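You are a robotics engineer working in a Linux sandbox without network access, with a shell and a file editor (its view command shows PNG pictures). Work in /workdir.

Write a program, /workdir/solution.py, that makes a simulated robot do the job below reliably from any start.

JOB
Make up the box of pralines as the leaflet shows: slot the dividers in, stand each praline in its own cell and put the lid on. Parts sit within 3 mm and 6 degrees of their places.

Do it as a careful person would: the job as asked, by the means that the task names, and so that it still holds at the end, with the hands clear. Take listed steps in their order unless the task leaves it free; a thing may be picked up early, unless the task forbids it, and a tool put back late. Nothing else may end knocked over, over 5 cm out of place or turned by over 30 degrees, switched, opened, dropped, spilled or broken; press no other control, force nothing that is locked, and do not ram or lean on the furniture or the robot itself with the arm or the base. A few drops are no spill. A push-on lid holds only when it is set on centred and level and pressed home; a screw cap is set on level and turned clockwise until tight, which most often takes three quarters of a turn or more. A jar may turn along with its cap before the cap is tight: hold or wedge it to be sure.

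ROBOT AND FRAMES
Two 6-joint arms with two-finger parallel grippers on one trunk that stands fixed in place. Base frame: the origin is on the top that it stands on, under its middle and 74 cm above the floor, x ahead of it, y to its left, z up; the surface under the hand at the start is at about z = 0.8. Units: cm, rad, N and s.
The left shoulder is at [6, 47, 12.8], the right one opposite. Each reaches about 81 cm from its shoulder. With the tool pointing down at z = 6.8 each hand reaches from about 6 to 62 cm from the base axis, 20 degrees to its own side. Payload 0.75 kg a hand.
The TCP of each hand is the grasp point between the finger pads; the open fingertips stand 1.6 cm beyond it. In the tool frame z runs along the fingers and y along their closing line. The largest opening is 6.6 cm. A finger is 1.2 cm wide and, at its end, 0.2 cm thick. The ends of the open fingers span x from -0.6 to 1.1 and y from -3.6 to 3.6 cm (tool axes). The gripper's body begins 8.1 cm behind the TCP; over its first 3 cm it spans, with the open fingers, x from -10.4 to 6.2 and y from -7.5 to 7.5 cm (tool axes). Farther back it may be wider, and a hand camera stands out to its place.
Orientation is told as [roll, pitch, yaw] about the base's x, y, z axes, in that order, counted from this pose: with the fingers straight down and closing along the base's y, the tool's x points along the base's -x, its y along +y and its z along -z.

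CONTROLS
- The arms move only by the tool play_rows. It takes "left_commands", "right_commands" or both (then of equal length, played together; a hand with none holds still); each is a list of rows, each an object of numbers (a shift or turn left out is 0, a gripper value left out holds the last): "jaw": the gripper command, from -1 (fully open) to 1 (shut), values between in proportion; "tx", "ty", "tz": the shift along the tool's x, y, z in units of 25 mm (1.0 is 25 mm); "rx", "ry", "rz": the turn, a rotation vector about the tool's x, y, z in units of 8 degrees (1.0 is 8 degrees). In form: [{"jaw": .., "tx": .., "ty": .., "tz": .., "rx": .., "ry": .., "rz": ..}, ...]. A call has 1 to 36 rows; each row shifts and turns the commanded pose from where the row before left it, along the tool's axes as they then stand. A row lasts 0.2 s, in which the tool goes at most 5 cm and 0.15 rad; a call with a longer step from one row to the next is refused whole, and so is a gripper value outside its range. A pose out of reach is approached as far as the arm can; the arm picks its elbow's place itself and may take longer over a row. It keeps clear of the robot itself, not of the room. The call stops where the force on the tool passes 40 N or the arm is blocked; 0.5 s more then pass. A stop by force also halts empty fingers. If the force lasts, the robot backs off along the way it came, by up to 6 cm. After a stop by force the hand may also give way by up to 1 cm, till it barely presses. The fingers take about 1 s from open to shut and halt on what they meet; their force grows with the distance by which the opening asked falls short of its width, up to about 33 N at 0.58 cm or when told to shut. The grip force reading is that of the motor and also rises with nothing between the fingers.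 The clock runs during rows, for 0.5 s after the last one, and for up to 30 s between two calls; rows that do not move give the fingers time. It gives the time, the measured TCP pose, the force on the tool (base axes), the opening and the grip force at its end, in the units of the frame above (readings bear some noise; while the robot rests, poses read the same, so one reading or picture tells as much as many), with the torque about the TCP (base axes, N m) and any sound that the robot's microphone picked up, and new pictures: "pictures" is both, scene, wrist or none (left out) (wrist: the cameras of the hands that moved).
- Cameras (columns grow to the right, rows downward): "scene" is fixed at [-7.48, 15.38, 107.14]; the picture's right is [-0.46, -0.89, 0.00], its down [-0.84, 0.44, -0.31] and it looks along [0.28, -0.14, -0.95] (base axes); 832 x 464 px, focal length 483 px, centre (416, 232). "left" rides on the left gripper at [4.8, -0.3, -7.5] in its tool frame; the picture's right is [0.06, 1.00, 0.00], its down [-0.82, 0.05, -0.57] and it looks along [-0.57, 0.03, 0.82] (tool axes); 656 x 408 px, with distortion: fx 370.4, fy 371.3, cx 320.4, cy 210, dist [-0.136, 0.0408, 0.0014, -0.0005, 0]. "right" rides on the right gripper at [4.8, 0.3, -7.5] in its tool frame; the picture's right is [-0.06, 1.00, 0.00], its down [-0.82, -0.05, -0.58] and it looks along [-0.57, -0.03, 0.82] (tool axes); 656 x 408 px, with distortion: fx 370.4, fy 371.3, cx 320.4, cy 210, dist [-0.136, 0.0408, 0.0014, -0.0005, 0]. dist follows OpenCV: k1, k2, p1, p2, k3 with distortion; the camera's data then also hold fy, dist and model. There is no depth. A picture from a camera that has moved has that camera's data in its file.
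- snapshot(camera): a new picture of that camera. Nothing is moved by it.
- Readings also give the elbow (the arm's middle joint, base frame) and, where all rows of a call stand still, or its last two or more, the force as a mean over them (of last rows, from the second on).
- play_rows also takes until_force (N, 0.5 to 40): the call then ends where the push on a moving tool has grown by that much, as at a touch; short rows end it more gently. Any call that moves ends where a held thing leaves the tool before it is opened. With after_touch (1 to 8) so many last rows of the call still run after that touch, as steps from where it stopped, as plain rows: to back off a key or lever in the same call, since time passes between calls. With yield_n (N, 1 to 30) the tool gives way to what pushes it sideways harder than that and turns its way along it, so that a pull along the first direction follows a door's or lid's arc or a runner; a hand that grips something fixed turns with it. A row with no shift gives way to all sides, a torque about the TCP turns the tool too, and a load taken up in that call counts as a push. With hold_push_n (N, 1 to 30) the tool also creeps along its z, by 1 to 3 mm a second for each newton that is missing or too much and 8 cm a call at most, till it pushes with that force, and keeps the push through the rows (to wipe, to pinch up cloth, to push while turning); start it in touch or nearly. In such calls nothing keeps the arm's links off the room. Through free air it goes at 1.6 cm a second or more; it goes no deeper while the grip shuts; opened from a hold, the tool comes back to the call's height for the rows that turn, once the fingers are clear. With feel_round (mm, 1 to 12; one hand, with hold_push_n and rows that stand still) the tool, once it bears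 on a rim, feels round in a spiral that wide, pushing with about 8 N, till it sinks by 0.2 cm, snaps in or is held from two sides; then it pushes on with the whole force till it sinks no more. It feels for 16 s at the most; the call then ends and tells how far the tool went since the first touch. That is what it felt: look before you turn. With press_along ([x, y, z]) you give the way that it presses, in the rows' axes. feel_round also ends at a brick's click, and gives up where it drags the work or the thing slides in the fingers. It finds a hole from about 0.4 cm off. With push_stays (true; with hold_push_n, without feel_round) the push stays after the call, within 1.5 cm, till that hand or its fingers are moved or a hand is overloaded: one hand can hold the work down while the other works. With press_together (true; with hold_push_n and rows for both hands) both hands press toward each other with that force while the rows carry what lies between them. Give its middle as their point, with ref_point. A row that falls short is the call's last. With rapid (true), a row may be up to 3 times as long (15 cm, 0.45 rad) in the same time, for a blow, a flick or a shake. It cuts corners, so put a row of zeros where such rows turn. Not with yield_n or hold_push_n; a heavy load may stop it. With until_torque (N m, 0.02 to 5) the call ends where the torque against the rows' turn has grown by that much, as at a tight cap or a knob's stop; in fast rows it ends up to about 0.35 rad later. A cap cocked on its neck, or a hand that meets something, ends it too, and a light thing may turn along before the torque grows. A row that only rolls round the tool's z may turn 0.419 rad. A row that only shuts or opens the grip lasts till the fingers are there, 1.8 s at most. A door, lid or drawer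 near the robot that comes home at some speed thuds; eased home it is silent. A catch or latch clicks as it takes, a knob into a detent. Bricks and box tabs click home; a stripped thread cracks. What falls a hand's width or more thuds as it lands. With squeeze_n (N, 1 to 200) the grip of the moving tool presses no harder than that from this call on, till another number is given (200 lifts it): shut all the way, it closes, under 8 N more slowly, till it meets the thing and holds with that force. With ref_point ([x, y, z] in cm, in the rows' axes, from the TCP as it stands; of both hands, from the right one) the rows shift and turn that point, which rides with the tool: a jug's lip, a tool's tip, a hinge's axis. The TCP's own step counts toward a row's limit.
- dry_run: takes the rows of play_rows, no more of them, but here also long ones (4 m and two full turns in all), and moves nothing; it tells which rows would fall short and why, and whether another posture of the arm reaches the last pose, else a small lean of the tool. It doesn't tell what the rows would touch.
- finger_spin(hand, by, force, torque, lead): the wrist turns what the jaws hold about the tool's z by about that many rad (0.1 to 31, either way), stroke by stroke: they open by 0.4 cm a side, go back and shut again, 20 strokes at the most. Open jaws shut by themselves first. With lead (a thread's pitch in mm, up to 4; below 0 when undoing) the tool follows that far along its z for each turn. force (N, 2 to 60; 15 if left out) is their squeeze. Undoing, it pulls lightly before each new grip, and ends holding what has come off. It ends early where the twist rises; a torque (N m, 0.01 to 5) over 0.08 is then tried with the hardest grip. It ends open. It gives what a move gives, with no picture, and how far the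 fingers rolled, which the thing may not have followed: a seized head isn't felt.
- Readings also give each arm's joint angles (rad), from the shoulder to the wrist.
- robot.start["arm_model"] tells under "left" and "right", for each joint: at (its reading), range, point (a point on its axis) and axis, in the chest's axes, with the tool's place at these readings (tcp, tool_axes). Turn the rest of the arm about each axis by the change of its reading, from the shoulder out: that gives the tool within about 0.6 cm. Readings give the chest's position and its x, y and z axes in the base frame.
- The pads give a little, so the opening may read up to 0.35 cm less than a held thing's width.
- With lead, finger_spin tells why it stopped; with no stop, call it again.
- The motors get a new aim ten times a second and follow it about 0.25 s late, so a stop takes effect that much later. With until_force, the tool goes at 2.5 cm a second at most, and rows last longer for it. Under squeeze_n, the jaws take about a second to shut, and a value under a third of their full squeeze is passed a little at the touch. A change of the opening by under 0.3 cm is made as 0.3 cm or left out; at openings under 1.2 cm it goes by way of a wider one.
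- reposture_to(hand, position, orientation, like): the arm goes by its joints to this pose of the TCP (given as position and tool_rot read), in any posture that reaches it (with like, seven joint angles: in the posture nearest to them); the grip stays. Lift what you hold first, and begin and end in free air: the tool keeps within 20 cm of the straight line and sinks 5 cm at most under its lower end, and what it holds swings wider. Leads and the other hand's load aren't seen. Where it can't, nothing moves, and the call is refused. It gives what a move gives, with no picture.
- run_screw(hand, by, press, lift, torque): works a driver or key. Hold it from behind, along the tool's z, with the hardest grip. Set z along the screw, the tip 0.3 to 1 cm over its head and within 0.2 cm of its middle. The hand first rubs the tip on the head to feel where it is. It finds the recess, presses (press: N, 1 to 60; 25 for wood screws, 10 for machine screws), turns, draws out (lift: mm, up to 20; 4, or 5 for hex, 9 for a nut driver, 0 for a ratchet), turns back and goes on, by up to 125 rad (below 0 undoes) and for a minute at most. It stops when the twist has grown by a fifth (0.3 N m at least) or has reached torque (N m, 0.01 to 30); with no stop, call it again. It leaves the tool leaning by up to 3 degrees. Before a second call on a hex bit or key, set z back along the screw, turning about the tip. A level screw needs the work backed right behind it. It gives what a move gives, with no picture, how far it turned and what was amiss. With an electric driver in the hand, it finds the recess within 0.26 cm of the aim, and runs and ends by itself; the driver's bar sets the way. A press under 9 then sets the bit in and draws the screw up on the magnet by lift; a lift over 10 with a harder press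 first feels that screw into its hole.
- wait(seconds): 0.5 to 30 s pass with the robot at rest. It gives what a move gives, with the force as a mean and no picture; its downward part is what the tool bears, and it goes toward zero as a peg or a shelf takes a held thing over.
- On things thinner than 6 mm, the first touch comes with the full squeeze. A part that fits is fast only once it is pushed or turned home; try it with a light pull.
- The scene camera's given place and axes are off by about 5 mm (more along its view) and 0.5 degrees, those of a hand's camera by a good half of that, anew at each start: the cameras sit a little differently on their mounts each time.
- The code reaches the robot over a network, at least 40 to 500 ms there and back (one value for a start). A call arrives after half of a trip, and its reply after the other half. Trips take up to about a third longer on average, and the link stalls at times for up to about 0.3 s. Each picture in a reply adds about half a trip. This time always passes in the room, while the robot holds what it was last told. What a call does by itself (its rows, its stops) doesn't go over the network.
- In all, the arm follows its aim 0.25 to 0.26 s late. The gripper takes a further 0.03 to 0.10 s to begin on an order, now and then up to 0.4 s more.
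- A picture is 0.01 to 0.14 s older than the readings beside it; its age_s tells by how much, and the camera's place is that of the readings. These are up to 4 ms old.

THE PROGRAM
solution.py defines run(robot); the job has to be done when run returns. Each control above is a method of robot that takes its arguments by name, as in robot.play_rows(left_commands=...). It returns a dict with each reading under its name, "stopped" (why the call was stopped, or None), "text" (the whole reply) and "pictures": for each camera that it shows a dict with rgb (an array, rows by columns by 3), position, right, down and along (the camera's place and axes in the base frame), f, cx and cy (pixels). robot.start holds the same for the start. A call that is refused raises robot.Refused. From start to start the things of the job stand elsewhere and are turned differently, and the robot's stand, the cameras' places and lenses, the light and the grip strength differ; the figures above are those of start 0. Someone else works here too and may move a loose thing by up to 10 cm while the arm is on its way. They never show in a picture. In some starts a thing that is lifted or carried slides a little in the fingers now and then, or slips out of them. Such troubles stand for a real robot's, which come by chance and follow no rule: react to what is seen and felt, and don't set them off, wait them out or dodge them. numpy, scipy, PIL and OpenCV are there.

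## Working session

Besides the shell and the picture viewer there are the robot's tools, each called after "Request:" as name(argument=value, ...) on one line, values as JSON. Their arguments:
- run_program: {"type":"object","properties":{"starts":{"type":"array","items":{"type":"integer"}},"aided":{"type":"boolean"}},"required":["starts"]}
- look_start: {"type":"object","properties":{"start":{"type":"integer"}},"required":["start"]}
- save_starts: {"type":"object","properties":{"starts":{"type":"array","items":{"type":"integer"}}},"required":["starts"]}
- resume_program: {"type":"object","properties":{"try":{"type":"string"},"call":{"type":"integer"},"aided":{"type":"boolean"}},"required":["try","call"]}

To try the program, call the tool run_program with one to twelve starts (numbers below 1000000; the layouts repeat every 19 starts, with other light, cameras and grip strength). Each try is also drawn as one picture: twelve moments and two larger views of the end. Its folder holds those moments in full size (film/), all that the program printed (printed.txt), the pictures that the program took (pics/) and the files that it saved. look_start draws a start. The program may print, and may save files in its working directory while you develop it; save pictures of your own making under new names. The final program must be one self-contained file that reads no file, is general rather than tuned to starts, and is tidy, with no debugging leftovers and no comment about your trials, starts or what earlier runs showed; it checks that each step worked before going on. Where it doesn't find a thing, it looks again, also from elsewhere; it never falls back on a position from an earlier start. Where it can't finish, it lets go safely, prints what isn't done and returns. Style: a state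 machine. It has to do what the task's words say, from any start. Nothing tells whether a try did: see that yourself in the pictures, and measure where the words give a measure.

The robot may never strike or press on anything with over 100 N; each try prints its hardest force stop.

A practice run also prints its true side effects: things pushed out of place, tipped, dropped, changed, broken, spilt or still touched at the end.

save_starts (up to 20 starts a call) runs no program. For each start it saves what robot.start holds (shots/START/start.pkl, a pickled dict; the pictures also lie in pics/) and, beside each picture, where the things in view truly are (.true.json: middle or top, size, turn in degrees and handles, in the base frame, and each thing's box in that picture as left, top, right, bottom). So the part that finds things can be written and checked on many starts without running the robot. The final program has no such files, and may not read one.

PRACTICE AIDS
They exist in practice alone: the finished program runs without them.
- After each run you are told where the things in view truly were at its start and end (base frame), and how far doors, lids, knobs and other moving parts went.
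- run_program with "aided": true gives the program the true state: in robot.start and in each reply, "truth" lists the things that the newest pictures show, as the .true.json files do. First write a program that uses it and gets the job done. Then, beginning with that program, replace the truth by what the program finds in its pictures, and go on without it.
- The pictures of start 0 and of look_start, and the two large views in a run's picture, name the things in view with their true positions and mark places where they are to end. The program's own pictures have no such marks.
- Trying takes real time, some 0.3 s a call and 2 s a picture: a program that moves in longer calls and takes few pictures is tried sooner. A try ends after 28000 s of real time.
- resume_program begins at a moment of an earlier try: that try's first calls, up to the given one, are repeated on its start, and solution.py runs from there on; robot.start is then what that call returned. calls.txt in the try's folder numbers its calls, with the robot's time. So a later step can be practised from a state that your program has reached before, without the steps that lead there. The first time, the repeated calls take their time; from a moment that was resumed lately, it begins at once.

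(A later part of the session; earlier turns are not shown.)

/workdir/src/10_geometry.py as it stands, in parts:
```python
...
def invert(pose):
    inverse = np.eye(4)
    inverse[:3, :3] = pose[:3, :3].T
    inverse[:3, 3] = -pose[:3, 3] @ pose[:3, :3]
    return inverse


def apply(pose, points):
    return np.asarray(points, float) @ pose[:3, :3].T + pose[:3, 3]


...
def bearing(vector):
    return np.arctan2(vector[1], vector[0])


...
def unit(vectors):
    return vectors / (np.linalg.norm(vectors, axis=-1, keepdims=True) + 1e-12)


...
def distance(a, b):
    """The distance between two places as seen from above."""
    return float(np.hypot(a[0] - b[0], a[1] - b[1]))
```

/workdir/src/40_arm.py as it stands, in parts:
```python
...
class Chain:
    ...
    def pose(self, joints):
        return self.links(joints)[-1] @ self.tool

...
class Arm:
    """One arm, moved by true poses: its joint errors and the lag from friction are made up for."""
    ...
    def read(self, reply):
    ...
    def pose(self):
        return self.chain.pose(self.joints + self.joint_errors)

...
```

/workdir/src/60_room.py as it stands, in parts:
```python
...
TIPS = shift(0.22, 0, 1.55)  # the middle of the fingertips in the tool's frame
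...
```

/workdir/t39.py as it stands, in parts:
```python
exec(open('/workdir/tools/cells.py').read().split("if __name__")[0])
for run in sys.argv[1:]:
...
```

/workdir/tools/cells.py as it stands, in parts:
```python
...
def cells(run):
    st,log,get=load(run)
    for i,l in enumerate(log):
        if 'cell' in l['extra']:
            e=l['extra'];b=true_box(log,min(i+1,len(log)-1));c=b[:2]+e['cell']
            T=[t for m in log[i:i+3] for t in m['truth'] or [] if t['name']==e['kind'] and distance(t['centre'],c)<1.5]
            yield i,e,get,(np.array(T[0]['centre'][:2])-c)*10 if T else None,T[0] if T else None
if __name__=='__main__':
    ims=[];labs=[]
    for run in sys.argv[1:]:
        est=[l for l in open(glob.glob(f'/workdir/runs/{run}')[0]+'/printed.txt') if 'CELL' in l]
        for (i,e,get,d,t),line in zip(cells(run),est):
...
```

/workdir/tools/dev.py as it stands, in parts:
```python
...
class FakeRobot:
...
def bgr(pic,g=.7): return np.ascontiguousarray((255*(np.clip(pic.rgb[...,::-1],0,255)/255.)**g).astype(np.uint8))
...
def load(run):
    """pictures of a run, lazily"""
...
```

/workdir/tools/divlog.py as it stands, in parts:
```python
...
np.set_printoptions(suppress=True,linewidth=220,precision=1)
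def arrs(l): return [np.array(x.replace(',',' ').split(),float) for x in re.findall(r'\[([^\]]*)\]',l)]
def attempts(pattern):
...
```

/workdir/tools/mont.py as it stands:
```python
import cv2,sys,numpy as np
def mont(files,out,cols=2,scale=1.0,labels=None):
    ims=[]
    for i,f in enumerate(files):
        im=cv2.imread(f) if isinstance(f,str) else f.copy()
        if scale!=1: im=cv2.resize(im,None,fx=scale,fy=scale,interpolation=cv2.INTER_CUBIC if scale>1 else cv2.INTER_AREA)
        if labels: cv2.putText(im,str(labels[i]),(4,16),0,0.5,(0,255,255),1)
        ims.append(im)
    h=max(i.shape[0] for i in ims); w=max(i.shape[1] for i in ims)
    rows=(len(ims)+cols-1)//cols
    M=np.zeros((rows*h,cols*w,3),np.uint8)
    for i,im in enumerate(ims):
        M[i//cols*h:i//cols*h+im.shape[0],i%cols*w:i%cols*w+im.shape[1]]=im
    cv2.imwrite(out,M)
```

View /workdir/v/a.png

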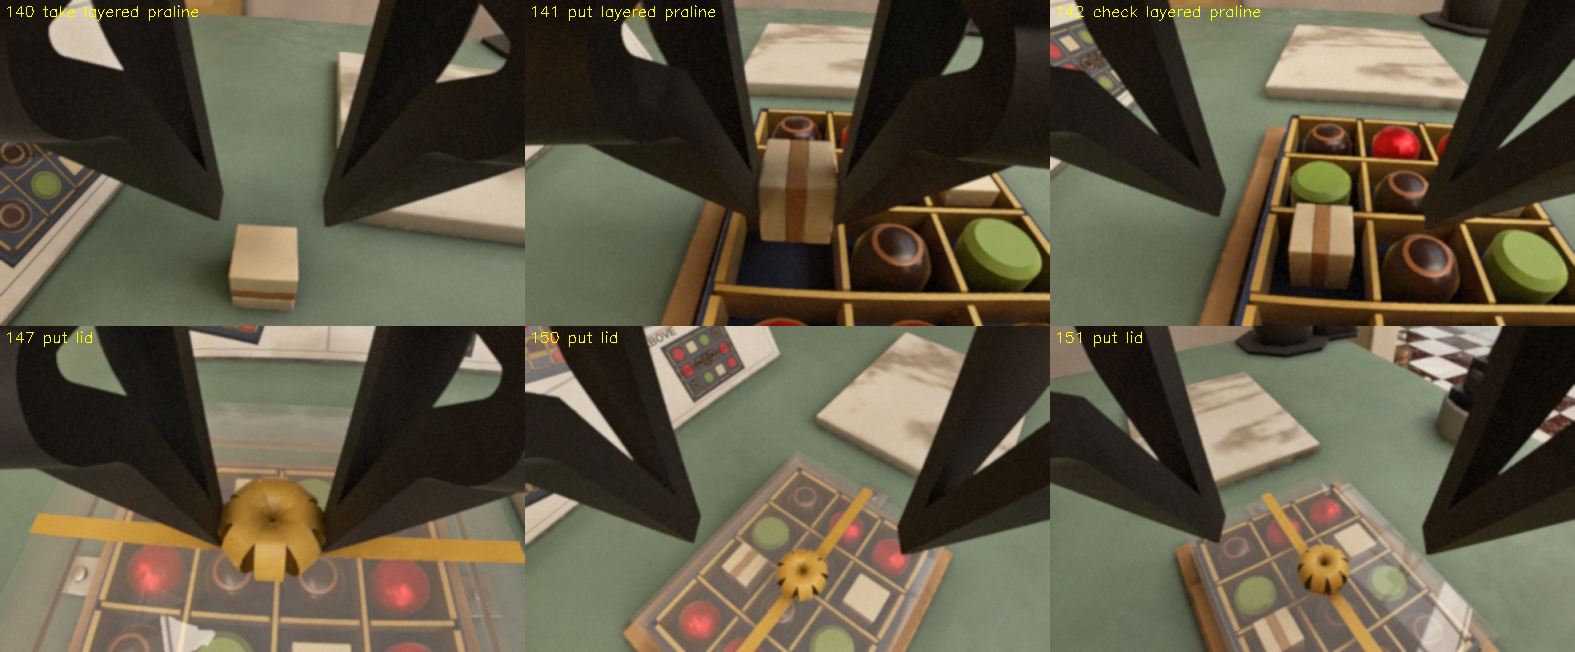

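```bash
cd /workdir && grep -hE "^  centre|CELL" -B1 runs/019_start45/printed.txt | grep -vE "^--|locate" | cut -c1-150 | head -60; echo; grep -h "^  centre" -A3 runs/019*/printed.txt | grep -E "centre|CELL" | cut -c1-120 | paste - - | cut -c1-200
```

```text
  CELL dark praline (4.0, -6.0) 63 5.87 [ 3.28  2.61  0.05 -0.01 -0.02 -0.  ]
  approach 2 [-0.67  0.03  0.76  0.34  0.35 -0.13]
  centre left 0.75 1.95 1.5
  CELL dark praline (4.0, -6.0) 65 7.99 [-3.79 -4.02 -0.02  0.01  0.    0.  ]
  approach 1 [-0.09 -0.19 -0.94 -0.15 -0.13 -0.24]
  centre left 0.75 2.33 3.9
  CELL dark praline (4.0, -6.0) 67 7.84 [-1.16 -0.67  0.04  0.    0.02 -0.  ]
  CELL dark praline (0.0, -2.0) 73 6.42 [0.51 0.51 0.05 0.03 0.03 0.  ]
  CELL dark praline (-4.0, 6.0) 84 8.07 [-0.16  0.22  0.01 -0.02  0.03  0.  ]
  CELL dark praline (0.0, 2.0) 100 7.31 [ 1.   -1.14  0.03 -0.03  0.03  0.  ]
  CELL cherry praline (-4.0, -6.0) 106 2.28 [-1.36  0.08  0.03  0.    0.   -0.  ]
  CELL cherry praline (0.0, -6.0) 112 2.48 [ 2.3   0.08  0.03 -0.   -0.   -0.  ]
  approach 3 [-0.71 -0.02  0.54 -0.25  0.    0.15]
  centre left 0.7 2.67 1.6
  CELL cherry praline (0.0, -6.0) 114 2.18 [-2.88 -1.59  0.02 -0.    0.   -0.  ]
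  approach 2 [ 0.47  0.08  0.79 -0.11  0.13 -0.26]
  centre left 0.7 2.35 1.5
  CELL cherry praline (0.0, -6.0) 116 1.98 [-4.75 -1.36  0.07 -0.   -0.   -0.  ]
  approach 2 [ 0.29 -0.42  0.65 -0.13 -0.17 -0.12]
  centre left 0.7 2.5 1.6
  CELL cherry praline (0.0, -6.0) 118 2.23 [-0.7  -1.46  0.02  0.    0.    0.  ]
  CELL cherry praline (4.0, 6.0) 129 1.8 [-2.42  1.57  0.09 -0.   -0.   -0.  ]
  approach 5 [-0.83 -0.79  0.53  0.08  0.05  0.06]
  centre left 0.7 2.52 3.3
  CELL cherry praline (4.0, 6.0) 131 1.63 [-2.35  1.19  0.01  0.    0.   -0.  ]
  approach 2 [-0.63  0.41  0.39  0.17  0.12  0.16]
  centre left 0.7 2.35 6.2
  CELL cherry praline (4.0, 6.0) 133 2.23 [ 0.67 -0.58  0.03 -0.    0.    0.  ]
  CELL cherry praline (0.0, 6.0) 139 2.07 [-0.08 -0.64  0.02 -0.    0.    0.  ]
  CELL pistachio praline (4.0, -2.0) 145 9.65 [ 1.37  0.04  0.12 -0.   -0.    0.  ]
  CELL pistachio praline (-4.0, 2.0) 151 10.28 [-0.54  0.99  0.02 -0.01 -0.01 -0.  ]
  CELL layered praline (4.0, 2.0) 157 9.35 [-0.35 -0.65  0.1  -0.03 -0.    0.  ]
  CELL layered praline (-4.0, -2.0) 167 9.66 [-0.9   1.54  0.05 -0.04 -0.    0.29]

  centre left 0.75 1.84 2.0	  CELL dark praline (-4.0, 6.0) 76 7.48 [-0.49 -0.63 -0.01 -0.    0.02  0.  ]
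  centre left 0.75 2.27 3.6	  CELL dark praline (4.0, -6.0) 75 5.58 [-0.1   0.22  0.01  0.03 -0.02  0.  ]
  centre left 0.6 2.63 4.0	  CELL dark praline (0.0, 2.0) 89 6.16 [ 0.09  0.72  0.04 -0.01  0.03 -0.  ]
  centre left 0.75 2.48 2.7	  CELL dark praline (0.0, 2.0) 84 7.42 [ 0.75  0.57  0.05  0.04 -0.02 -0.  ]
  centre left 0.7 2.36 2.9	  CELL cherry praline (0.0, 6.0) 119 2.33 [-1.16 -0.16 -0.   -0.   -0.   -0.  ]
  centre left 0.75 1.95 1.5	  CELL dark praline (4.0, -6.0) 65 7.99 [-3.79 -4.02 -0.02  0.01  0.    0.  ]
  centre left 0.75 2.33 3.9	  CELL dark praline (4.0, -6.0) 67 7.84 [-1.16 -0.67  0.04  0.    0.02 -0.  ]
  centre left 0.7 2.67 1.6	  CELL cherry praline (0.0, -6.0) 114 2.18 [-2.88 -1.59  0.02 -0.    0.   -0.  ]
  centre left 0.7 2.35 1.5	  CELL cherry praline (0.0, -6.0) 116 1.98 [-4.75 -1.36  0.07 -0.   -0.   -0.  ]
  centre left 0.7 2.5 1.6	  CELL cherry praline (0.0, -6.0) 118 2.23 [-0.7  -1.46  0.02  0.    0.    0.  ]
  centre left 0.7 2.52 3.3	  CELL cherry praline (4.0, 6.0) 131 1.63 [-2.35  1.19  0.01  0.    0.   -0.  ]
  centre left 0.7 2.35 6.2	  CELL cherry praline (4.0, 6.0) 133 2.23 [ 0.67 -0.58  0.03 -0.    0.    0.  ]
  centre right 0.7 2.6 2.5	  CELL cherry praline (-4.0, -6.0) 105 1.51 [-0.66  0.26  0.02  0.    0.   -0.  ]
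  centre left 0.2 2.31 3.1	  CELL layered praline (-4.0, -2.0) 162 5.4 [ 0.66 -1.6   0.02  0.   -0.01  0.1 ]
  centre left 0.75 2.08 3.8	  CELL dark praline (0.0, -2.0) 64 8.03 [-0.42 -0.01  0.   -0.    0.02 -0.  ]
  centre left 0.75 2.08 3.2	  CELL dark praline (0.0, 2.0) 72 7.71 [ 0.73  1.17  0.    0.01  0.   -0.  ]
  centre left 0.7 2.34 1.2	  CELL cherry praline (0.0, 6.0) 109 2.14 [-1.25  0.28  0.03 -0.    0.    0.  ]
```

```bash
cd /workdir; cat build.py; cat tools/pral.py
```

```text
import sys,glob,re
final='final' in sys.argv
extra=[a for a in sys.argv[1:] if a.endswith('.py')]
parts=sorted(glob.glob('/workdir/src/[0-9]*.py'))
if extra: parts=[p for p in parts if not p.endswith('_job.py')]+extra
if final: parts=[p for p in parts if 'debug' not in p]
txt='\n\n\n'.join(open(p).read().strip('\n') for p in parts)+'\n'
if final: txt=''.join(l for l in txt.splitlines(True) if not l.rstrip().endswith('#D'))
open('/workdir/lib_only.py' if 'lib' in sys.argv else '/workdir/solution.py','w').write(txt)
exec(open('/workdir/tools/dev.py').read())
KN={k.name.split()[0]:k for k in PRALINES}
def close_pics():
    f='/workdir/close_pics.pkl'
    out=[];cache={}
    for run,i,t in pickle.load(open('/workdir/close.pkl','rb')):
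        if 'lid' in t['name']: continue
        if run not in cache: cache[run]=load(run)
        out.append((run,i,t,cache[run][2]))
    return out
def guess_centre(p,t):
    """pixel of the colour blob nearest to the true place"""
    u=p.pixels(np.array(t['centre']));k=t['name'].split()[0];T=p.tones
    ch={'dark':-T[...,1]*1.5+T[...,0]*.7,'cherry':T[...,0]-T[...,1],'pistachio':T[...,1]-T[...,2],'layered':T[...,1]*.8+T[...,0]*.5-T[...,2]*1.15}[k]
    r=1.4*370/np.linalg.norm(p.pose[:3,3]-t['centre']);n=int(1.4*r);Y,X=np.mgrid[-n:n+1,-n:n+1];d=np.hypot(X,Y)
    K=(d<.95*r)/(d<.95*r).sum()-((d>1.05*r)&(d<1.4*r))/((d>1.05*r)&(d<1.4*r)).sum()
    s=cv2.filter2D(ch,-1,K.astype(np.float32));Y,X=np.mgrid[:s.shape[0],:s.shape[1]];s[np.hypot(X-u[0],Y-u[1])>50]=-9
    return np.array(np.unravel_index(s.argmax(),s.shape)[::-1],float)
def tilts(n=150):
    k=np.arange(n)+.5;th=np.arccos(1-2*k/n);ph=k*2.39996
    return np.array([np.eye(4),turn(x=np.pi)]+[turn(z=b)@turn(y=a) for a,b in zip(th,ph)])
def deg(pose): return int(round(np.degrees(tilt_of(pose))))
def draw(p,kind,pose,half=62,s=3,g=.7):
    rel=invert(p.pose)@pose;tr,pc=kind.visible(pose[None],p.pose[:3,3]);uv=p.project(apply(rel,kind.points[pc]))
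    u=p.project(rel[:3,3]).round().astype(int);u=np.clip(u,0,p.size)
    im=cv2.copyMakeBorder(bgr(p,g),120,120,120,120,cv2.BORDER_CONSTANT)[u[1]+120-half:u[1]+120+half,u[0]+120-half:u[0]+120+half]
    im=cv2.resize(im,None,fx=s,fy=s,interpolation=cv2.INTER_CUBIC)
    return np.ascontiguousarray(dots(im,uv-u+half,(255,255,0),s,1)[::-1,::-1])

def groups():
    G={}
    for run,i,t,get in close_pics(): G.setdefault((run,t['name'].split()[0],tuple(t['centre']),t['tilt']),[]).append((i,t,get))
    return G

def all_truth(st,log):
    T={}
    for l in [dict(truth=st.get('truth'))]+log:
        for t in l['truth'] or []:
            if 'divider' not in t['name']: T[t['name'],round(t['centre'][0]),round(t['centre'][1])]=t
    return list(T.values())
RUNS=['016_start25','016_start20','016_start22','016_start26','016_start36','017_start30','017_start37','017_start56']
```

```bash
cd /workdir && cat > tools/puts.py <<'E'
exec(open('/workdir/tools/cells.py').read().split("if __name__")[0])
import re
def arrs(l): return [np.array(x.replace(',',' ').split(),float) for x in re.findall(r'\[([^\]]*)\]',l)]
rows=[]
for d in sorted(glob.glob('/workdir/runs/'+sys.argv[1])):
    run=d.split('/')[-1];st,log,get=load(run);L=open(d+'/printed.txt').read().split('\n');arms={c:Arm(FakeRobot(st),c) for c in('left','right')}
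    for n,l in enumerate(L):
        if l.startswith('  held') and 'pral' in log[int(l.split()[1])]['tag']:
            i=int(l.split()[1]);blk=L[n:n+9];c=[x for x in blk if 'CELL' in x];dn=[x for x in blk if x.startswith('  down')];op=[x for x in blk if x.startswith('  opened')]
            if not c or not dn: continue
            e=log[i];tool=arms[e['cam']].chain.pose(e['joints']+e['errors']);kind=e['extra']['kind']
            t=min([t for t in e['truth'] if t['name']==kind] or [None],key=lambda t:t and np.linalg.norm(t['centre']-e['extra']['pose'][:3,3]))
            fwd=unit(-tool[:3,0]*[1,1,0])[:2];sd=np.array([-fwd[1],fwd[0]]);R=np.array([fwd,sd])
            off=arrs(c[0])[0][:2];dd=arrs(dn[0]);g=[x for x in L[n-4:n] if x.startswith('  approach')]
            tip=apply(invert(e['extra']['pose']),(tool@TIPS)[:3,3])
            rows.append((kind[:4],run[-2:],i,e['cam'][0],'tilt',t and t['tilt'],'m',l.split()[2],'op',l.split()[3],'tip',(10*tip).round(1),'lean',np.degrees(np.arcsin(tool[:3,2]@np.r_[fwd,0])).round(),'yaw',np.degrees(bearing(fwd)).round(),'rise',dn[0].split()[1],'down',np.r_[R@dd[0][:2],dd[0][2]].round(1),'Fz',dd[1][2],'OFF',(R@off).round(1)))
for r in sorted(rows,key=lambda r:r[0]):
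    if r[0] in sys.argv[2]: print(*r)
E
python tools/puts.py '019*' dark,cher
```

```text
cher 23 87 r tilt 1 m 1.9 op 2.55 tip [ 0.   0.2 -2.8] lean 0.0 yaw 45.0 rise 0.15 down [-0.   0.9  0. ] Fz 4.1 OFF [-1.1  0.8]
cher 23 93 r tilt 0 m 1.76 op 2.65 tip [-0.3  0.1 -2.2] lean 0.0 yaw 44.0 rise 0.1 down [0.2 0.4 0.1] Fz 4.4 OFF [ 0.7 -0.1]
cher 23 99 r tilt 0 m 1.29 op 2.62 tip [-0.   0.4 -2.1] lean 17.0 yaw 44.0 rise 0.3 down [ 0.1  0.1 -1.1] Fz 0.6 OFF [-0.6 -0.4]
cher 23 105 l tilt 1 m 1.32 op 2.69 tip [-0.3 -0.1 -4.1] lean 1.0 yaw -46.0 rise 0.25 down [-0.3  0.7  0.2] Fz 4.5 OFF [0.2 0. ]
cher 40 94 l tilt 0 m 1.48 op 2.66 tip [0.2 0.  0.5] lean 0.0 yaw -45.0 rise 0.1 down [ 0.   0.  -0.1] Fz 5.2 OFF [-0.6  1. ]
cher 40 100 r tilt 1 m 1.46 op 2.63 tip [-0.4  0.2 -1.5] lean 0.0 yaw 45.0 rise 0.1 down [-0.2  0.4 -0.7] Fz 2.2 OFF [-1.5  1. ]
cher 40 106 r tilt 1 m 1.23 op 2.7 tip [-0.1 -0.4 -4. ] lean 9.0 yaw 45.0 rise 0.35 down [-0.9  1.6 -0. ] Fz 2.8 OFF [0.2 1. ]
cher 40 117 l tilt 1 m 0.93 op 2.7 tip [-0.1  0.9 -5.3] lean 0.0 yaw -44.0 rise 0.35 down [ 0.6  0.8 -0.5] Fz 3.9 OFF [0.5 1.3]
cher 43 95 r tilt 0 m 1.46 op 2.64 tip [ 0.3  0.2 -3.9] lean -0.0 yaw 45.0 rise 0.25 down [0.2 0.1 0.2] Fz 4.4 OFF [-1.1  0.6]
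cher 43 101 r tilt 0 m 1.67 op 2.68 tip [ 0.1  0.8 -2.4] lean -0.0 yaw 46.0 rise 0.1 down [ 0.6 -0.7  0.5] Fz 3.7 OFF [ 0.4 -1.2]
cher 43 107 r tilt 1 m 1.57 op 2.64 tip [-0.1  0.7 -3. ] lean -0.0 yaw 46.0 rise 0.15 down [ 0.4 -1.1 -0.1] Fz 4.2 OFF [ 0.8 -0.4]
cher 43 113 r tilt 0 m 1.51 op 2.68 tip [-0.9 -0.  -1.9] lean -0.0 yaw 46.0 rise 0.1 down [ 0.2 -0.3  0.5] Fz 4.3 OFF [ 0.  -0.2]
cher 44 98 r tilt 0 m 1.71 op 2.64 tip [ 0.2  0.4 -3. ] lean -0.0 yaw 46.0 rise 0.15 down [ 0.5 -0.   0. ] Fz 4.5 OFF [-0.8 -0.3]
cher 44 104 r tilt 0 m 1.85 op 2.64 tip [-1.1  0.2 -2.2] lean -0.0 yaw 45.0 rise 0.1 down [0.2 0.4 0.4] Fz 4.5 OFF [-1.3  0.5]
cher 44 110 r tilt 0 m 1.76 op 2.58 tip [-0.9 -0.  -2.6] lean 9.0 yaw 45.0 rise 0.2 down [-1.   1.1 -0.3] Fz 2.6 OFF [ 0.2 -0.5]
cher 44 116 r tilt 4 m 1.87 op 2.64 tip [ 1.2  0.5 -3.6] lean -0.0 yaw 46.0 rise 0.2 down [1.2 0.3 0.2] Fz 0.0 OFF [ 3.4 -1.4]
cher 45 105 r tilt 0 m 1.55 op 2.62 tip [-0.2  0.1 -3.5] lean -0.0 yaw 46.0 rise 0.2 down [-0.6  0.3 -2.8] Fz 4.2 OFF [-0.9  1. ]
cher 45 111 r tilt 1 m 1.26 op 2.7 tip [ 0.1 -0.4 -3.1] lean 9.0 yaw 46.0 rise 0.3 down [ 0.1 -0.5  0.7] Fz 3.8 OFF [ 1.7 -1.6]
cher 45 128 l tilt 1 m 1.77 op 2.6 tip [-0.5  0.7 -1.6] lean 0.0 yaw -44.0 rise 0.1 down [-0.3 -0.1  0.4] Fz 4.7 OFF [-2.8 -0.5]
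cher 45 138 l tilt 0 m 1.41 op 2.67 tip [-0.5  0.3 -0.9] lean 9.0 yaw -44.0 rise 0.1 down [ 0.2 -0.3 -1. ] Fz 4.4 OFF [ 0.4 -0.5]
cher 49 102 r tilt 1 m 1.17 op 2.6 tip [-1.1 -0.6 -2. ] lean 0.0 yaw 46.0 rise 0.1 down [-0.9 -1.6  0.6] Fz 0.3 OFF [-1.7 -1.9]
cher 49 110 l tilt 1 m 0.85 op 2.68 tip [ 0.6 -0.3 -2.7] lean 18.0 yaw -44.0 rise 0.4 down [0.  0.1 0.2] Fz 5.6 OFF [-0.5 -0.2]
cher 49 120 r tilt 1 m 0.85 op 2.68 tip [-1.3 -0.3 -2.8] lean 9.0 yaw 47.0 rise 0.5 down [ 0.   0.1 -0.7] Fz 3.4 OFF [ 0.6 -0.5]
cher 49 141 l tilt 1 m 1.21 op 2.6 tip [-0.2  0.8 -4.8] lean 1.0 yaw -44.0 rise 0.3 down [ 0.6 -0.4  0. ] Fz 5.5 OFF [ 0.3 -0.4]
cher 60 83 r tilt 1 m 1.36 op 2.7 tip [ 0.5 -0.  -4.8] lean 19.0 yaw 46.0 rise 0.6 down [-0.4  0.2 -1. ] Fz 4.0 OFF [-0.3 -0.1]
cher 60 89 r tilt 0 m 1.81 op 2.68 tip [-0.1  0.2 -3.1] lean -0.0 yaw 46.0 rise 0.15 down [ 0.1 -1.3  0.8] Fz 4.8 OFF [ 0.1 -0.8]
cher 60 100 l tilt 0 m 1.69 op 2.68 tip [ 0.1 -0.4 -0.7] lean 0.0 yaw -44.0 rise 0.1 down [ 0.3  0.7 -0.2] Fz 3.6 OFF [0.4 0.8]
cher 60 106 l tilt 2 m 0.97 op 2.68 tip [ 0.2 -0.4 -5.3] lean 10.0 yaw -44.0 rise 0.5 down [ 0.   0.7 -0.1] Fz 4.7 OFF [1.1 1.9]
dark 23 61 r tilt 0 m 4.76 op 2.75 tip [-0.   0.   0.3] lean 0.0 yaw 45.0 rise 0.1 down [ 0.4 -0.7 -0.5] Fz 5.8 OFF [ 1.3 -0.9]
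dark 23 67 r tilt 0 m 4.82 op 2.72 tip [-0.2  0.8 -2.8] lean 0.0 yaw 45.0 rise 0.2 down [-0.9  1.1  0.4] Fz 4.2 OFF [-0.5  1.2]
dark 23 73 l tilt 0 m 4.44 op 2.69 tip [ 0.5  0.7 -1.5] lean 9.0 yaw -46.0 rise 0.45 down [-0.9 -1.5 -1. ] Fz 4.9 OFF [-1.4 -1.3]
dark 23 81 l tilt 1 m 4.27 op 2.72 tip [ 1.3  0.7 -1.6] lean 0.0 yaw -45.0 rise 0.35 down [-0.7  0.8 -1.1] Fz 4.2 OFF [-0.9  0.6]
dark 40 62 l tilt 1 m 2.77 op 2.74 tip [ 1.4  0.4 -5.9] lean 19.0 yaw -45.0 rise 1.0 down [-0.3  0.8 -0.8] Fz 4.2 OFF [-0.7  0.4]
dark 40 72 r tilt 1 m 6.0 op 2.77 tip [-1.2 -1.2 -1.6] lean 9.0 yaw 45.0 rise 0.45 down [0.7 0.3 0.4] Fz 3.7 OFF [ 3.3 -0.6]
dark 40 80 r tilt 1 m 5.1 op 2.74 tip [-0.7 -0.2 -1.1] lean 9.0 yaw 45.0 rise 0.4 down [0.  0.2 1.3] Fz 3.6 OFF [1.5 0.4]
dark 40 86 r tilt 1 m 4.77 op 2.74 tip [ 0.2 -0.  -2.2] lean 19.0 yaw 45.0 rise 0.4 down [ 0.3  0.4 -2.3] Fz 8.0 OFF [ 2.3 -0.1]
dark 43 65 r tilt 0 m 4.71 op 2.72 tip [-0.3 -0.  -1.5] lean 0.0 yaw 46.0 rise 0.1 down [ 0.2 -0.3  0.4] Fz 4.3 OFF [0.8 0.3]
dark 43 71 r tilt 0 m 5.61 op 2.8 tip [-0.3 -0.1 -2.7] lean -0.0 yaw 45.0 rise 0.2 down [-0.5 -0.7 -0.7] Fz 2.1 OFF [ 0.  -0.1]
dark 43 81 r tilt 0 m 4.77 op 2.76 tip [-0.2  0.5 -1.1] lean 0.0 yaw 46.0 rise 0.3 down [-0.1 -0.3 -0.7] Fz 3.9 OFF [ 4.6 -0.5]
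dark 43 89 r tilt 1 m 5.38 op 2.72 tip [ 0.6  0.5 -2.4] lean 0.0 yaw 46.0 rise 0.2 down [ 0.  -0.4  0.2] Fz 3.7 OFF [ 0.5 -0.3]
dark 44 58 l tilt 1 m 6.08 op 2.76 tip [ 0.2 -0.5 -2. ] lean 1.0 yaw -45.0 rise 0.4 down [-0.3  0.8  0.6] Fz 3.9 OFF [-0.5  1.2]
dark 44 69 r tilt 0 m 3.56 op 2.68 tip [ 0.  -0.8 -0.9] lean -0.0 yaw 46.0 rise 0.1 down [-0.3  0.6  0.8] Fz 4.6 OFF [-0.5  0.1]
dark 44 75 r tilt 1 m 4.16 op 2.72 tip [-0.3  0.3 -0.9] lean 0.0 yaw 45.0 rise 0.1 down [-0.8 -0.5 -1.7] Fz 1.7 OFF [-0.2 -0.1]
dark 44 92 r tilt 0 m 4.78 op 2.76 tip [ 0.1 -0.5 -1.8] lean -0.0 yaw 45.0 rise 0.1 down [ 0.8 -0.6  0.1] Fz 3.0 OFF [ 1.4 -0.6]
dark 45 62 r tilt 1 m 4.8 op 2.67 tip [ 0.6  0.2 -0.6] lean 8.0 yaw 46.0 rise 0.1 down [ 1.2 -1.3  0.7] Fz 5.3 OFF [ 4.2 -0.5]
dark 45 72 r tilt 2 m 5.65 op 2.75 tip [ 0.  -0.  -1.4] lean 11.0 yaw 46.0 rise 0.2 down [-0.5 -1.6 -1.5] Fz -4.1 OFF [ 0.7 -0. ]
dark 45 83 l tilt 1 m 5.87 op 2.75 tip [-0.3  1.  -0.9] lean 0.0 yaw -44.0 rise 0.1 down [ 0.2  0.3 -0.4] Fz 4.2 OFF [-0.3  0. ]
dark 45 99 l tilt 1 m 5.54 op 2.73 tip [ 0.  -0.1 -2.1] lean 0.0 yaw -44.0 rise 0.15 down [ 0.8  0.5 -0.1] Fz 4.1 OFF [ 1.5 -0.1]
dark 49 73 l tilt 1 m 6.02 op 2.7 tip [-1.5 -0.8 -4.4] lean -0.0 yaw -44.0 rise 0.65 down [-0.5  0.1 -1.3] Fz 3.5 OFF [-1.2  0.3]
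dark 49 79 r tilt 1 m 4.71 op 2.73 tip [-0.7 -1.1 -1.9] lean 9.0 yaw 46.0 rise 0.5 down [ 0.6 -0.5  0.4] Fz 3.7 OFF [ 0.9 -0.2]
dark 49 85 r tilt 2 m 4.45 op 2.73 tip [ 0.1 -0.4 -1.5] lean 10.0 yaw 46.0 rise 0.2 down [-0.1  0.3 -1.8] Fz -1.3 OFF [0.1 0.6]
dark 49 96 l tilt 1 m 5.76 op 2.7 tip [-0.1  0.6 -2. ] lean 0.0 yaw -43.0 rise 0.15 down [-0.   0.8  1. ] Fz 4.4 OFF [-0.   0.9]
dark 60 55 r tilt 1 m 6.66 op 2.78 tip [-0.2 -0.3 -1. ] lean 9.0 yaw 46.0 rise 0.4 down [0.4 0.2 0.8] Fz 4.5 OFF [0.9 0.4]
dark 60 61 r tilt 1 m 5.4 op 2.78 tip [ 0.2  0.2 -1.3] lean 9.0 yaw 45.0 rise 0.2 down [ 0.8 -0.8  0.4] Fz 4.3 OFF [ 1.9 -1.1]
dark 60 69 r tilt 1 m 3.46 op 2.7 tip [ 0.4 -1.6 -2.1] lean 27.0 yaw 46.0 rise 0.75 down [-0.6 -1.3  0.3] Fz 3.2 OFF [ 4.9 -1.2]
dark 60 77 l tilt 1 m 3.7 op 2.7 tip [-0.3  1.  -4.8] lean 18.0 yaw -44.0 rise 0.9 down [-0.6  1.3 -1.2] Fz 2.6 OFF [-0.4  1.1]
dark 94 61 r tilt 1 m 5.31 op 2.77 tip [-0.4 -0.3 -2.7] lean 10.0 yaw 44.0 rise 0.55 down [0.4 0.2 1. ] Fz 4.6 OFF [ 1.4 -0.8]
dark 94 67 r tilt 1 m 4.04 op 2.74 tip [ 1.4  0.1 -0.8] lean 10.0 yaw 45.0 rise 0.15 down [-1.1 -1.3 -2. ] Fz -6.2 OFF [-0.5 -0.8]
dark 94 83 r tilt 1 m 3.86 op 2.7 tip [-0.2  0.  -2. ] lean 19.0 yaw 45.0 rise 0.4 down [ 0.4 -0.3 -2.1] Fz 0.1 OFF [1.3 0.1]
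```

```bash
cd /workdir && cat > t51.py <<'E'
import sys;sys.path.insert(0,'tools')
from dev import *
for s,i in ((43,81),(45,62),(40,72),(60,69),(44,116),(40,86),(43,65),(44,75)):
    st,log,get=load(f'019_start{s}');L=open(f'runs/019_start{s}/printed.txt').read().split('\n')
    n=[k for k,l in enumerate(L) if l.startswith(f'  held {i} ')][0]
    print('==',s,i);print('\n'.join(x[:140] for x in L[n:n+8] if 'STATE' not in x))
    e=log[i]['extra']
    for j in (i,i+1,i+2):
        T=[t for t in log[j]['truth'] if t['name']==e['kind'] and distance(t['centre'],e['pose'][:3,3])<2]
        print('    ',j,T and T[0]['centre'],[t['centre'][:2] for t in log[j]['truth'] if 'div' in t['name']],'est',e['pose'][:3,3] if j==i else '')
E
python t51.py
```

```text
== 43 81
  held 81 4.77 2.76 [-0.17 -0.19 -0.22 -0.03  0.04 -0.  ]
  locate box 81 0.84 198 [-1.04  1.44  0.47]
  approach 2 [-0.39  0.29  0.3   0.06 -0.01  0.14]
  down 0.3 [ 0.14 -0.29 -0.71] [-0.5, -0.5, 3.9]
  opened 3.12 [-0.57 -0.12 -2.14]
  locate box 82 0.8 238 [-1.04  0.57  1.06]
  CELL dark praline (0.0, 2.0) 82 7.47 [ 3.61  2.92  0.04 -0.    0.02  0.  ]
     81 [30.8, -3.0, 5.4] [[33.0, -5.1], [29.0, -5.1], [31.0, -9.0], [31.0, -5.1], [31.0, -1.1]] est [30.67 -3.06  5.38]
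     82 [31.4, -2.7, 2.4] [[33.0, -5.0], [29.0, -5.1], [31.0, -9.0], [31.0, -5.1], [31.0, -1.1]] est 
     83 [31.4, -2.7, 2.4] [[33.0, -5.0], [29.0, -5.1], [31.0, -9.0], [31.0, -5.1], [31.0, -1.1]] est 
== 45 62
  held 62 4.8 2.67 [ 0.02 -0.05 -0.37 -0.03  0.03 -0.  ]
  locate box 62 0.9 160 [-1.26  0.36  0.84]
  approach 5 [-1.09  0.83  1.4   0.31  0.1   0.24]
  down 0.1 [ 1.72 -0.04  0.67] [0.1, 1.2, 5.3]
  opened 3.05 [1.01 0.46 0.57]
  locate box 63 0.93 211 [-1.48  1.06  1.29]
  CELL dark praline (4.0, -6.0) 63 5.87 [ 3.28  2.61  0.05 -0.01 -0.02 -0.  ]
     62 [35.0, 3.8, 5.2] [[33.1, 10.0], [29.1, 10.0], [31.1, 6.0], [31.1, 10.0], [31.2, 14.0]] est [35.06  4.35  5.1 ]
     63 [35.4, 4.2, 2.4] [[33.1, 9.9], [29.1, 9.9], [31.1, 5.9], [31.1, 9.9], [31.1, 13.9]] est 
     64 [35.4, 4.2, 2.4] [[33.1, 9.9], [29.1, 9.9], [31.1, 5.9], [31.1, 9.9], [31.1, 13.9]] est 
== 40 72
  held 72 6.0 2.77 [ 0.07  0.05 -0.8  -0.03  0.03  0.  ]
  locate box 72 0.82 137 [-0.56  0.59  0.14]
  approach 5 [-0.42  1.2  -1.01 -0.23 -0.07  0.11]
  down 0.45 [0.29 0.67 0.42] [0.7, 1.8, 3.7]
  opened 3.17 [ 1.04  1.1  -2.05]
  locate box 73 0.91 208 [ 0.05  1.38 -0.18]
  CELL dark praline (4.0, -6.0) 73 6.56 [ 2.73  1.96 -0.01  0.01 -0.01 -0.  ]
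     72 [34.7, 4.5, 5.4] [[32.9, 10.1], [28.9, 10.0], [31.0, 6.0], [30.9, 10.0], [30.9, 14.1]] est [34.67  4.32  5.38]
     73 [35.2, 4.2, 2.4] [[32.9, 10.0], [28.9, 10.0], [31.0, 6.0], [30.9, 10.0], [30.9, 14.0]] est 
     74 [35.2, 4.2, 2.4] [[32.9, 10.0], [28.9, 10.0], [31.0, 6.0], [30.9, 10.0], [30.9, 14.0]] est 
== 60 69
  held 69 3.46 2.7 [ 0.15  0.09 -0.35  0.    0.   -0.  ]
  locate box 69 0.88 117 [-1.36  1.42  0.63]
  approach 3 [-0.75  0.66  1.34 -0.35 -0.03 -0.02]
  down 0.75 [ 0.51 -1.32  0.34] [-3.3, -9.3, 3.2]
  opened 3.02 [-0.22  0.15  0.56]
  locate box 70 0.81 151 [-0.74  1.33  0.77]
  CELL dark praline (0.0, 2.0) 70 6.63 [ 4.28  2.71  0.03  0.02  0.02 -0.  ]
     69 [30.7, 12.3, 5.6] [[33.1, 9.9], [29.1, 9.9], [31.0, 6.0], [31.1, 9.9], [31.1, 13.9]] est [31.17 12.62  5.48]
     70 [31.5, 12.2, 2.4] [[33.0, 9.9], [29.0, 9.9], [31.0, 6.0], [31.0, 10.0], [31.0, 13.9]] est 
     71 [31.5, 12.2, 2.4] [[33.0, 9.9], [29.0, 9.9], [31.0, 6.0], [31.0, 10.0], [31.0, 13.9]] est 
== 44 116
  held 116 1.87 2.64 [ 0.14 -0.12  0.8   0.   -0.   -0.  ]
  locate box 116 0.76 112 [-0.18 -0.15  0.39]
  approach 2 [ 0.52  0.12 -0.39 -0.25  0.15  0.23]
  down 0.2 [0.62 1.06 0.2 ] [-4.8, -15.8, 0.0]
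  opened 2.94 [ 0.33  0.13 -1.59]
  locate box 117 0.79 139 [-0.1  -0.06  0.42]
  CELL cherry praline (0.0, 6.0) 117 1.3 [ 3.36  1.5  -0.   -0.   -0.   -0.  ]
     116 [20.8, 5.9, 5.4] [[23.0, -0.1], [19.0, -0.1], [20.9, -4.1], [20.9, -0.1], [21.0, 3.9]] est [20.41  5.74  5.51]
     117 [21.1, 6.1, 2.5] [[22.9, -0.1], [19.0, -0.1], [21.0, -4.1], [20.9, -0.1], [20.9, 3.9]] est 
     118 [21.1, 6.1, 2.5] [[22.9, -0.1], [19.0, -0.1], [21.0, -4.1], [20.9, -0.1], [20.9, 3.9]] est 
== 40 86
  held 86 4.77 2.74 [ 0.19  0.24 -0.24 -0.   -0.   -0.  ]
  locate box 86 0.9 144 [-1.85  0.56 -0.03]
  approach 4 [-0.28 -0.26  0.3   0.12 -0.06  0.16]
  down 0.4 [-0.1   0.53 -2.34] [6.4, 17.3, 8.0]
  opened 2.88 [ 0.21  0.51 -2.26]
  locate box 87 0.86 173 [-1.27  0.6   0.16]
  CELL dark praline (0.0, 2.0) 87 6.88 [ 1.69  1.6   0.02  0.03 -0.01 -0.  ]
     86 [30.7, 12.3, 6.3] [[33.0, 10.0], [29.0, 10.0], [30.9, 6.0], [30.9, 10.0], [30.9, 14.0]] est [30.77 12.16  6.27]
     87 [31.1, 12.1, 2.4] [[32.9, 9.9], [29.0, 9.9], [30.9, 6.0], [31.0, 10.0], [30.9, 14.0]] est 
     88 [31.1, 12.1, 2.4] [[32.9, 9.9], [29.0, 9.9], [30.9, 6.0], [31.0, 10.0], [30.9, 14.0]] est 
== 43 65
  held 65 4.71 2.72 [-0.08 -0.13  0.01 -0.02  0.03 -0.  ]
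  locate box 65 0.91 159 [-1.53  1.04  0.19]
  approach 2 [0.04 0.38 0.29 0.22 0.05 0.03]
  down 0.1 [ 0.4  -0.05  0.4 ] [1.1, 0.6, 4.3]
  opened 3.0 [-0.44  0.51 -0.65]
  locate box 66 0.86 205 [-0.72  1.39 -0.31]
  CELL dark praline (4.0, -6.0) 66 7.11 [ 0.34  0.72 -0.01 -0.   -0.01  0.  ]
     65 [34.8, -10.8, 5.3] [[33.1, -5.1], [29.0, -5.1], [31.1, -9.1], [31.0, -5.1], [31.0, -1.1]] est [ 34.72 -10.85   5.32]
     66 [35.1, -11.1, 2.4] [[33.0, -5.1], [29.0, -5.1], [31.1, -9.1], [31.0, -5.1], [31.0, -1.1]] est 
     67 [35.1, -11.1, 2.4] [[33.0, -5.1], [29.0, -5.1], [31.1, -9.1], [31.0, -5.1], [31.0, -1.1]] est 
== 44 75
  held 75 4.16 2.72 [-0.03 -0.05 -0.63 -0.03  0.03 -0.  ]
  locate box 75 0.85 211 [-0.74 -0.5  -0.64]
  approach 2 [-0.02 -0.39 -0.19 -0.31  0.38 -0.07]
  down 0.1 [-0.22 -0.93 -1.72] [-2.8, -7.8, 1.7]
  opened 3.12 [-0.53 -0.85 -1.74]
  locate box 76 0.89 288 [-0.96  0.22  0.23]
  CELL dark praline (0.0, -2.0) 76 7.3 [-0.11 -0.22  0.01 -0.01  0.03 -0.  ]
     75 [21.3, -2.1, 5.5] [[23.1, 0.0], [19.1, 0.0], [21.1, -4.0], [21.1, 0.0], [21.1, 4.0]] est [20.89 -2.25  5.54]
     76 [21.1, -2.1, 2.4] [[23.1, 0.0], [19.1, 0.0], [21.1, -4.1], [21.1, 0.0], [21.1, 3.9]] est 
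     77 [21.1, -2.1, 2.4] [[23.1, 0.0], [19.1, 0.0], [21.1, -4.1], [21.1, 0.0], [21.1, 3.9]] est 
```

```bash
cd /workdir && ls v/ | head -50; python - <<'E'
import sys;sys.path.insert(0,'tools')
from dev import *
st,log,get=load('019_start45')
ims=[]
for i in (174,175,176,177):
    p=get(i);im=bgr(p,.8)[::-1,::-1];ims.append(np.ascontiguousarray(im))
mont(ims,'v/a.png',cols=2,scale=1.25)
E
```

```text
a.png
b.png
boxpose.pkl
c.png
cams.pkl
g0.0.png
g0.1.png
g0.2.png
g0.3.png
he.pkl
k_cherry.png
k_dark.png
k_layered.png
k_pistachio.png
sc0.png
sc1.png
sc2.png
t7.txt
```

View /workdir/v/a.png

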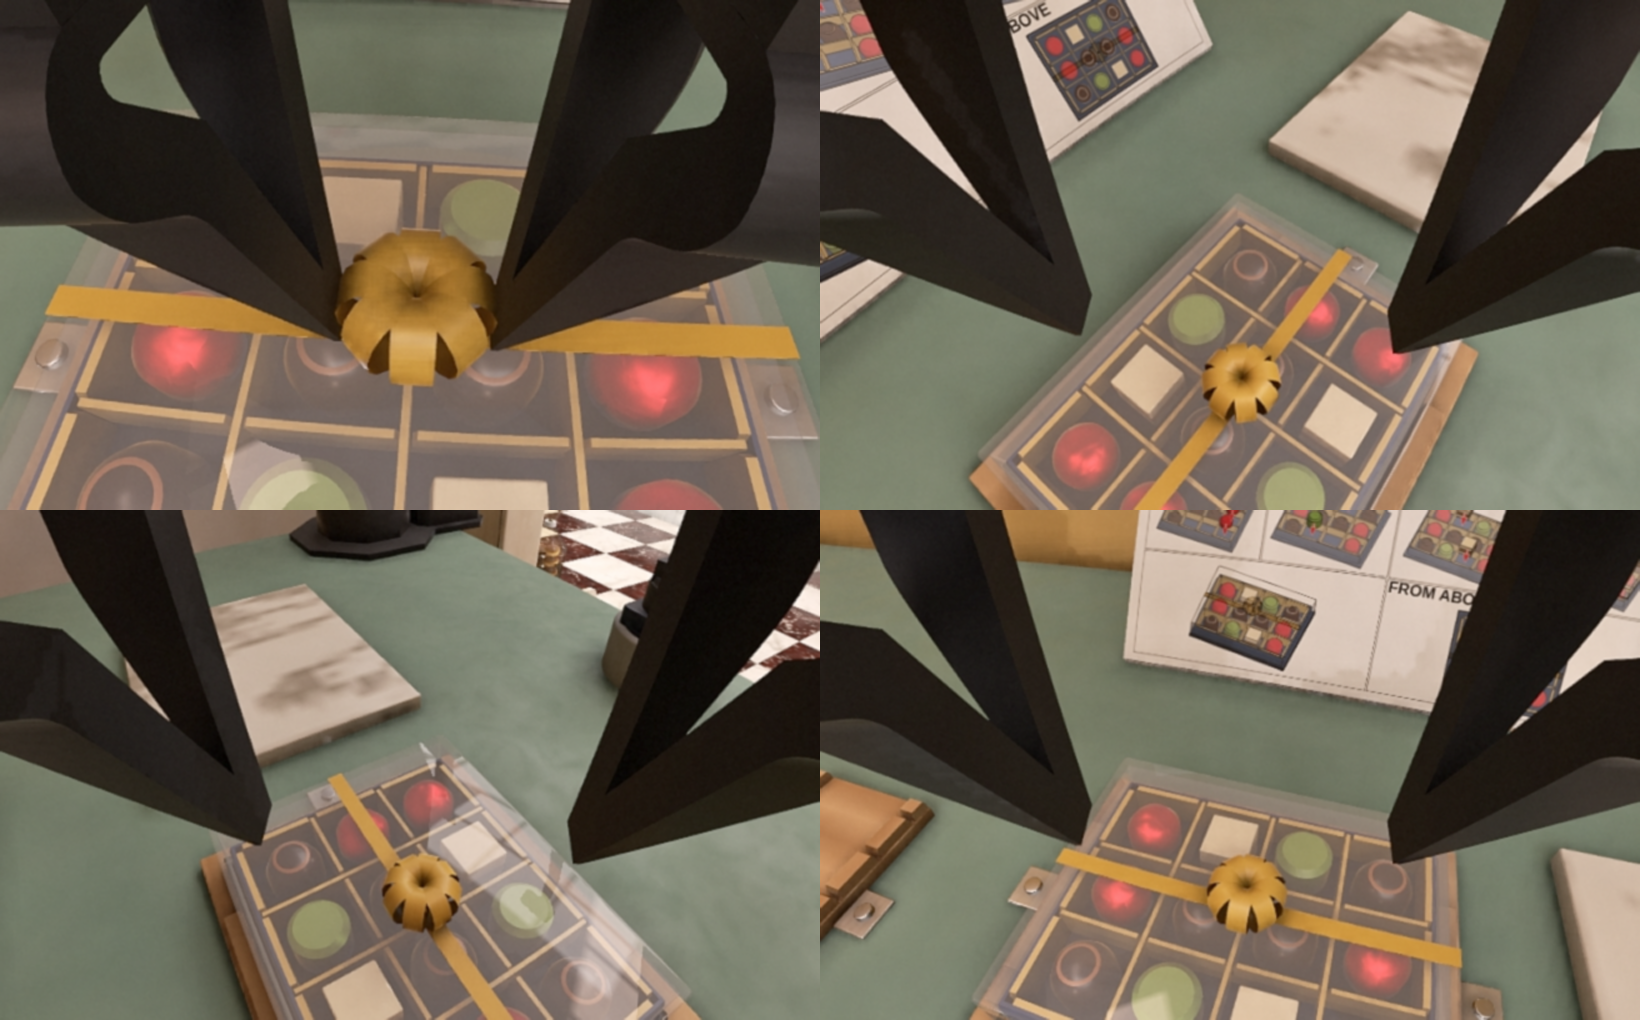

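```bash
cd /workdir && for s in 94 44 43 40; do grep -h "^things" runs/019_start$s/printed.txt | sed 's/array//g; s/[()]//g; s/\. / /g; s/\.\]/]/g' | tr -s ' ' | cut -c1-900; echo; done; grep -h "^  inspect" runs/019*/printed.txt | grep -oE "\('[a-z]+', -?[0-9.]+" | tr -d "('," | awk '{a[$1]=a[$1]" "$2} END{for(k in a) print k, a[k]}' | while read k rest; do echo $k $(echo $rest | tr ' ' '\n' | sort -n | tr '\n' ' '); done; grep -h -B2 "not where it was" runs/019_start{40,43,45,49}/printed.txt | grep "^  inspect" | cut -c1-200
```

```text
things ['li', 47, [52., 45], 'la', 37, [ 30., -25], 'da', 29, [43., -1], 'la', 29, [ 36., -14], 'da', 24, [ 48., -16], 'pi', 22, [ 15., -31], 'pi', 21, [17., 19], 'da', 15, [ 45., -16], 'ch', 14, [17., -5], 'ch', 13, [ 45., -35], 'da', 13, [ 20., -23], 'ch', 12, [20., 4], 'ch', 11, [ 47., -25], 'da', 2, [31., 30]]

things ['li', 58, [37., 32], 'da', 36, [36., 2], 'pi', 32, [ 30., -14], 'la', 30, [ 18., -31], 'la', 22, [ 21., -22], 'pi', 17, [ 33., -26], 'da', 14, [ 17., -15], 'ch', 13, [ 26., -29], 'ch', 12, [ 24., -48], 'da', 12, [ 8., -11], 'ch', 10, [ 32., -41], 'ch', 10, [ 39., -22]]
things ['li', 58, [37., 32], 'pi', 30, [ 30., -14], 'la', 28, [ 18., -31], 'la', 27, [ 21., -21], 'pi', 15, [ 33., -26], 'ch', 13, [ 25., -29], 'da', 13, [ 3., -24], 'ch', 12, [ 24., -48], 'ch', 10, [ 39., -22], 'ch', 9, [ 32., -41]]

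things ['la', 54, [ 33., -51], 'la', 51, [ 22., -19], 'li', 49, [44., 25], 'da', 36, [ 39., -50], 'da', 35, [ 44., -24], 'da', 33, [ 49., -21], 'da', 32, [ 33., -34], 'pi', 25, [ 50., -10], 'pi', 25, [ 18., -29], 'ch', 14, [ 46., -43], 'ch', 13, [ 34., -26], 'ch', 13, [ 27., -29], 'ch', 13, [ 27., -49], 'li', 9, [28., 7], 'li', 3, [33., 7]]

things ['la', 61, [44., -2], 'la', 61, [ 32., -38], 'da', 31, [49., 2], 'da', 29, [ 35., -27], 'pi', 29, [32., -6], 'li', 28, [45., 46], 'da', 27, [43., -9], 'pi', 22, [ 19., -21], 'da', 15, [ 42., -35], 'ch', 15, [ 35., -14], 'ch', 14, [12., -5], 'ch', 14, [ 12., -17], 'ch', 11, [19., -9], 'li', 5, [30., -2], 'li', 3, [28., -2], 'la', 3, [4., 2]]

da -3.3 -1.5 -0.5 -0.4 -0.2 0.5 2.7 4.1 4.3 4.4 6.9 8.2 8.2 8.3 8.9 8.9 9.0 9.1 9.4 9.8 9.9 9.9 10.0 10.1 10.1 10.3 10.3 10.4 10.4 10.4 10.4 10.5 10.5 10.5 10.6 10.6 10.7 10.7 10.9 10.9 10.9 11.0 11.2 11.2 11.3 11.4
li -6.4 -2.9 -2.8 3.3 4.7 5.0 5.0 5.1 5.2 5.4 6.4 10.4 12.8 12.8 12.8 13.1 13.5 14.1
ch -2.6 0.4 2.2 2.6 2.6 2.8 2.8 3.0 3.0 3.1 3.2 3.2 3.2 3.2 3.3 3.3 3.3 3.3 3.4 3.4 3.4 3.4 3.4 3.5 3.5 3.5 3.6 3.6 3.6 3.7 3.8 3.8 3.8 3.8 3.8 3.9 4.0 4.1
pi -0.7 0.1 6.6 6.8 6.9 7.4 7.6 8.5 8.5 8.7 8.8 8.8 8.8 8.9 8.9 9.1 9.4 9.6 9.7 9.8 10.1 10.3
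la -4.2 -2.4 1.1 2.4 5.2 5.6 6.4 6.4 8.3 8.4 9.4 9.8 10.1 10.3 11.1 11.3 11.4 11.6 11.7 11.8 12.3 13.2 13.5
  inspect 64 [('da', -1.5, array([ 34.82, -26.73,   0.63]), 152)] expected [ 35.38 -26.76   1.14]
  inspect 73 [('da', -0.2, array([ 50.27, -21.24,   3.06]), 121)] expected [ 49.44 -21.23   1.12]
  inspect 133 [('la', 2.4, array([ 23.43, -14.87,   2.56]), 19)] expected [ 23.9  -15.33   1.13]
  inspect 158 [('la', 1.1, array([ -8.96, -15.41,   0.58]), 12)] expected [ -8.39 -15.31   2.54]
  inspect 112 [('ch', -2.6, array([ 47.01, -31.96,   2.63]), 0)] expected [ 46.56 -31.81   1.21]
  inspect 163 [('la', -4.2, array([ 44.46, -13.14,   2.78]), 93)] expected [ 45.03 -12.34   2.54]
```

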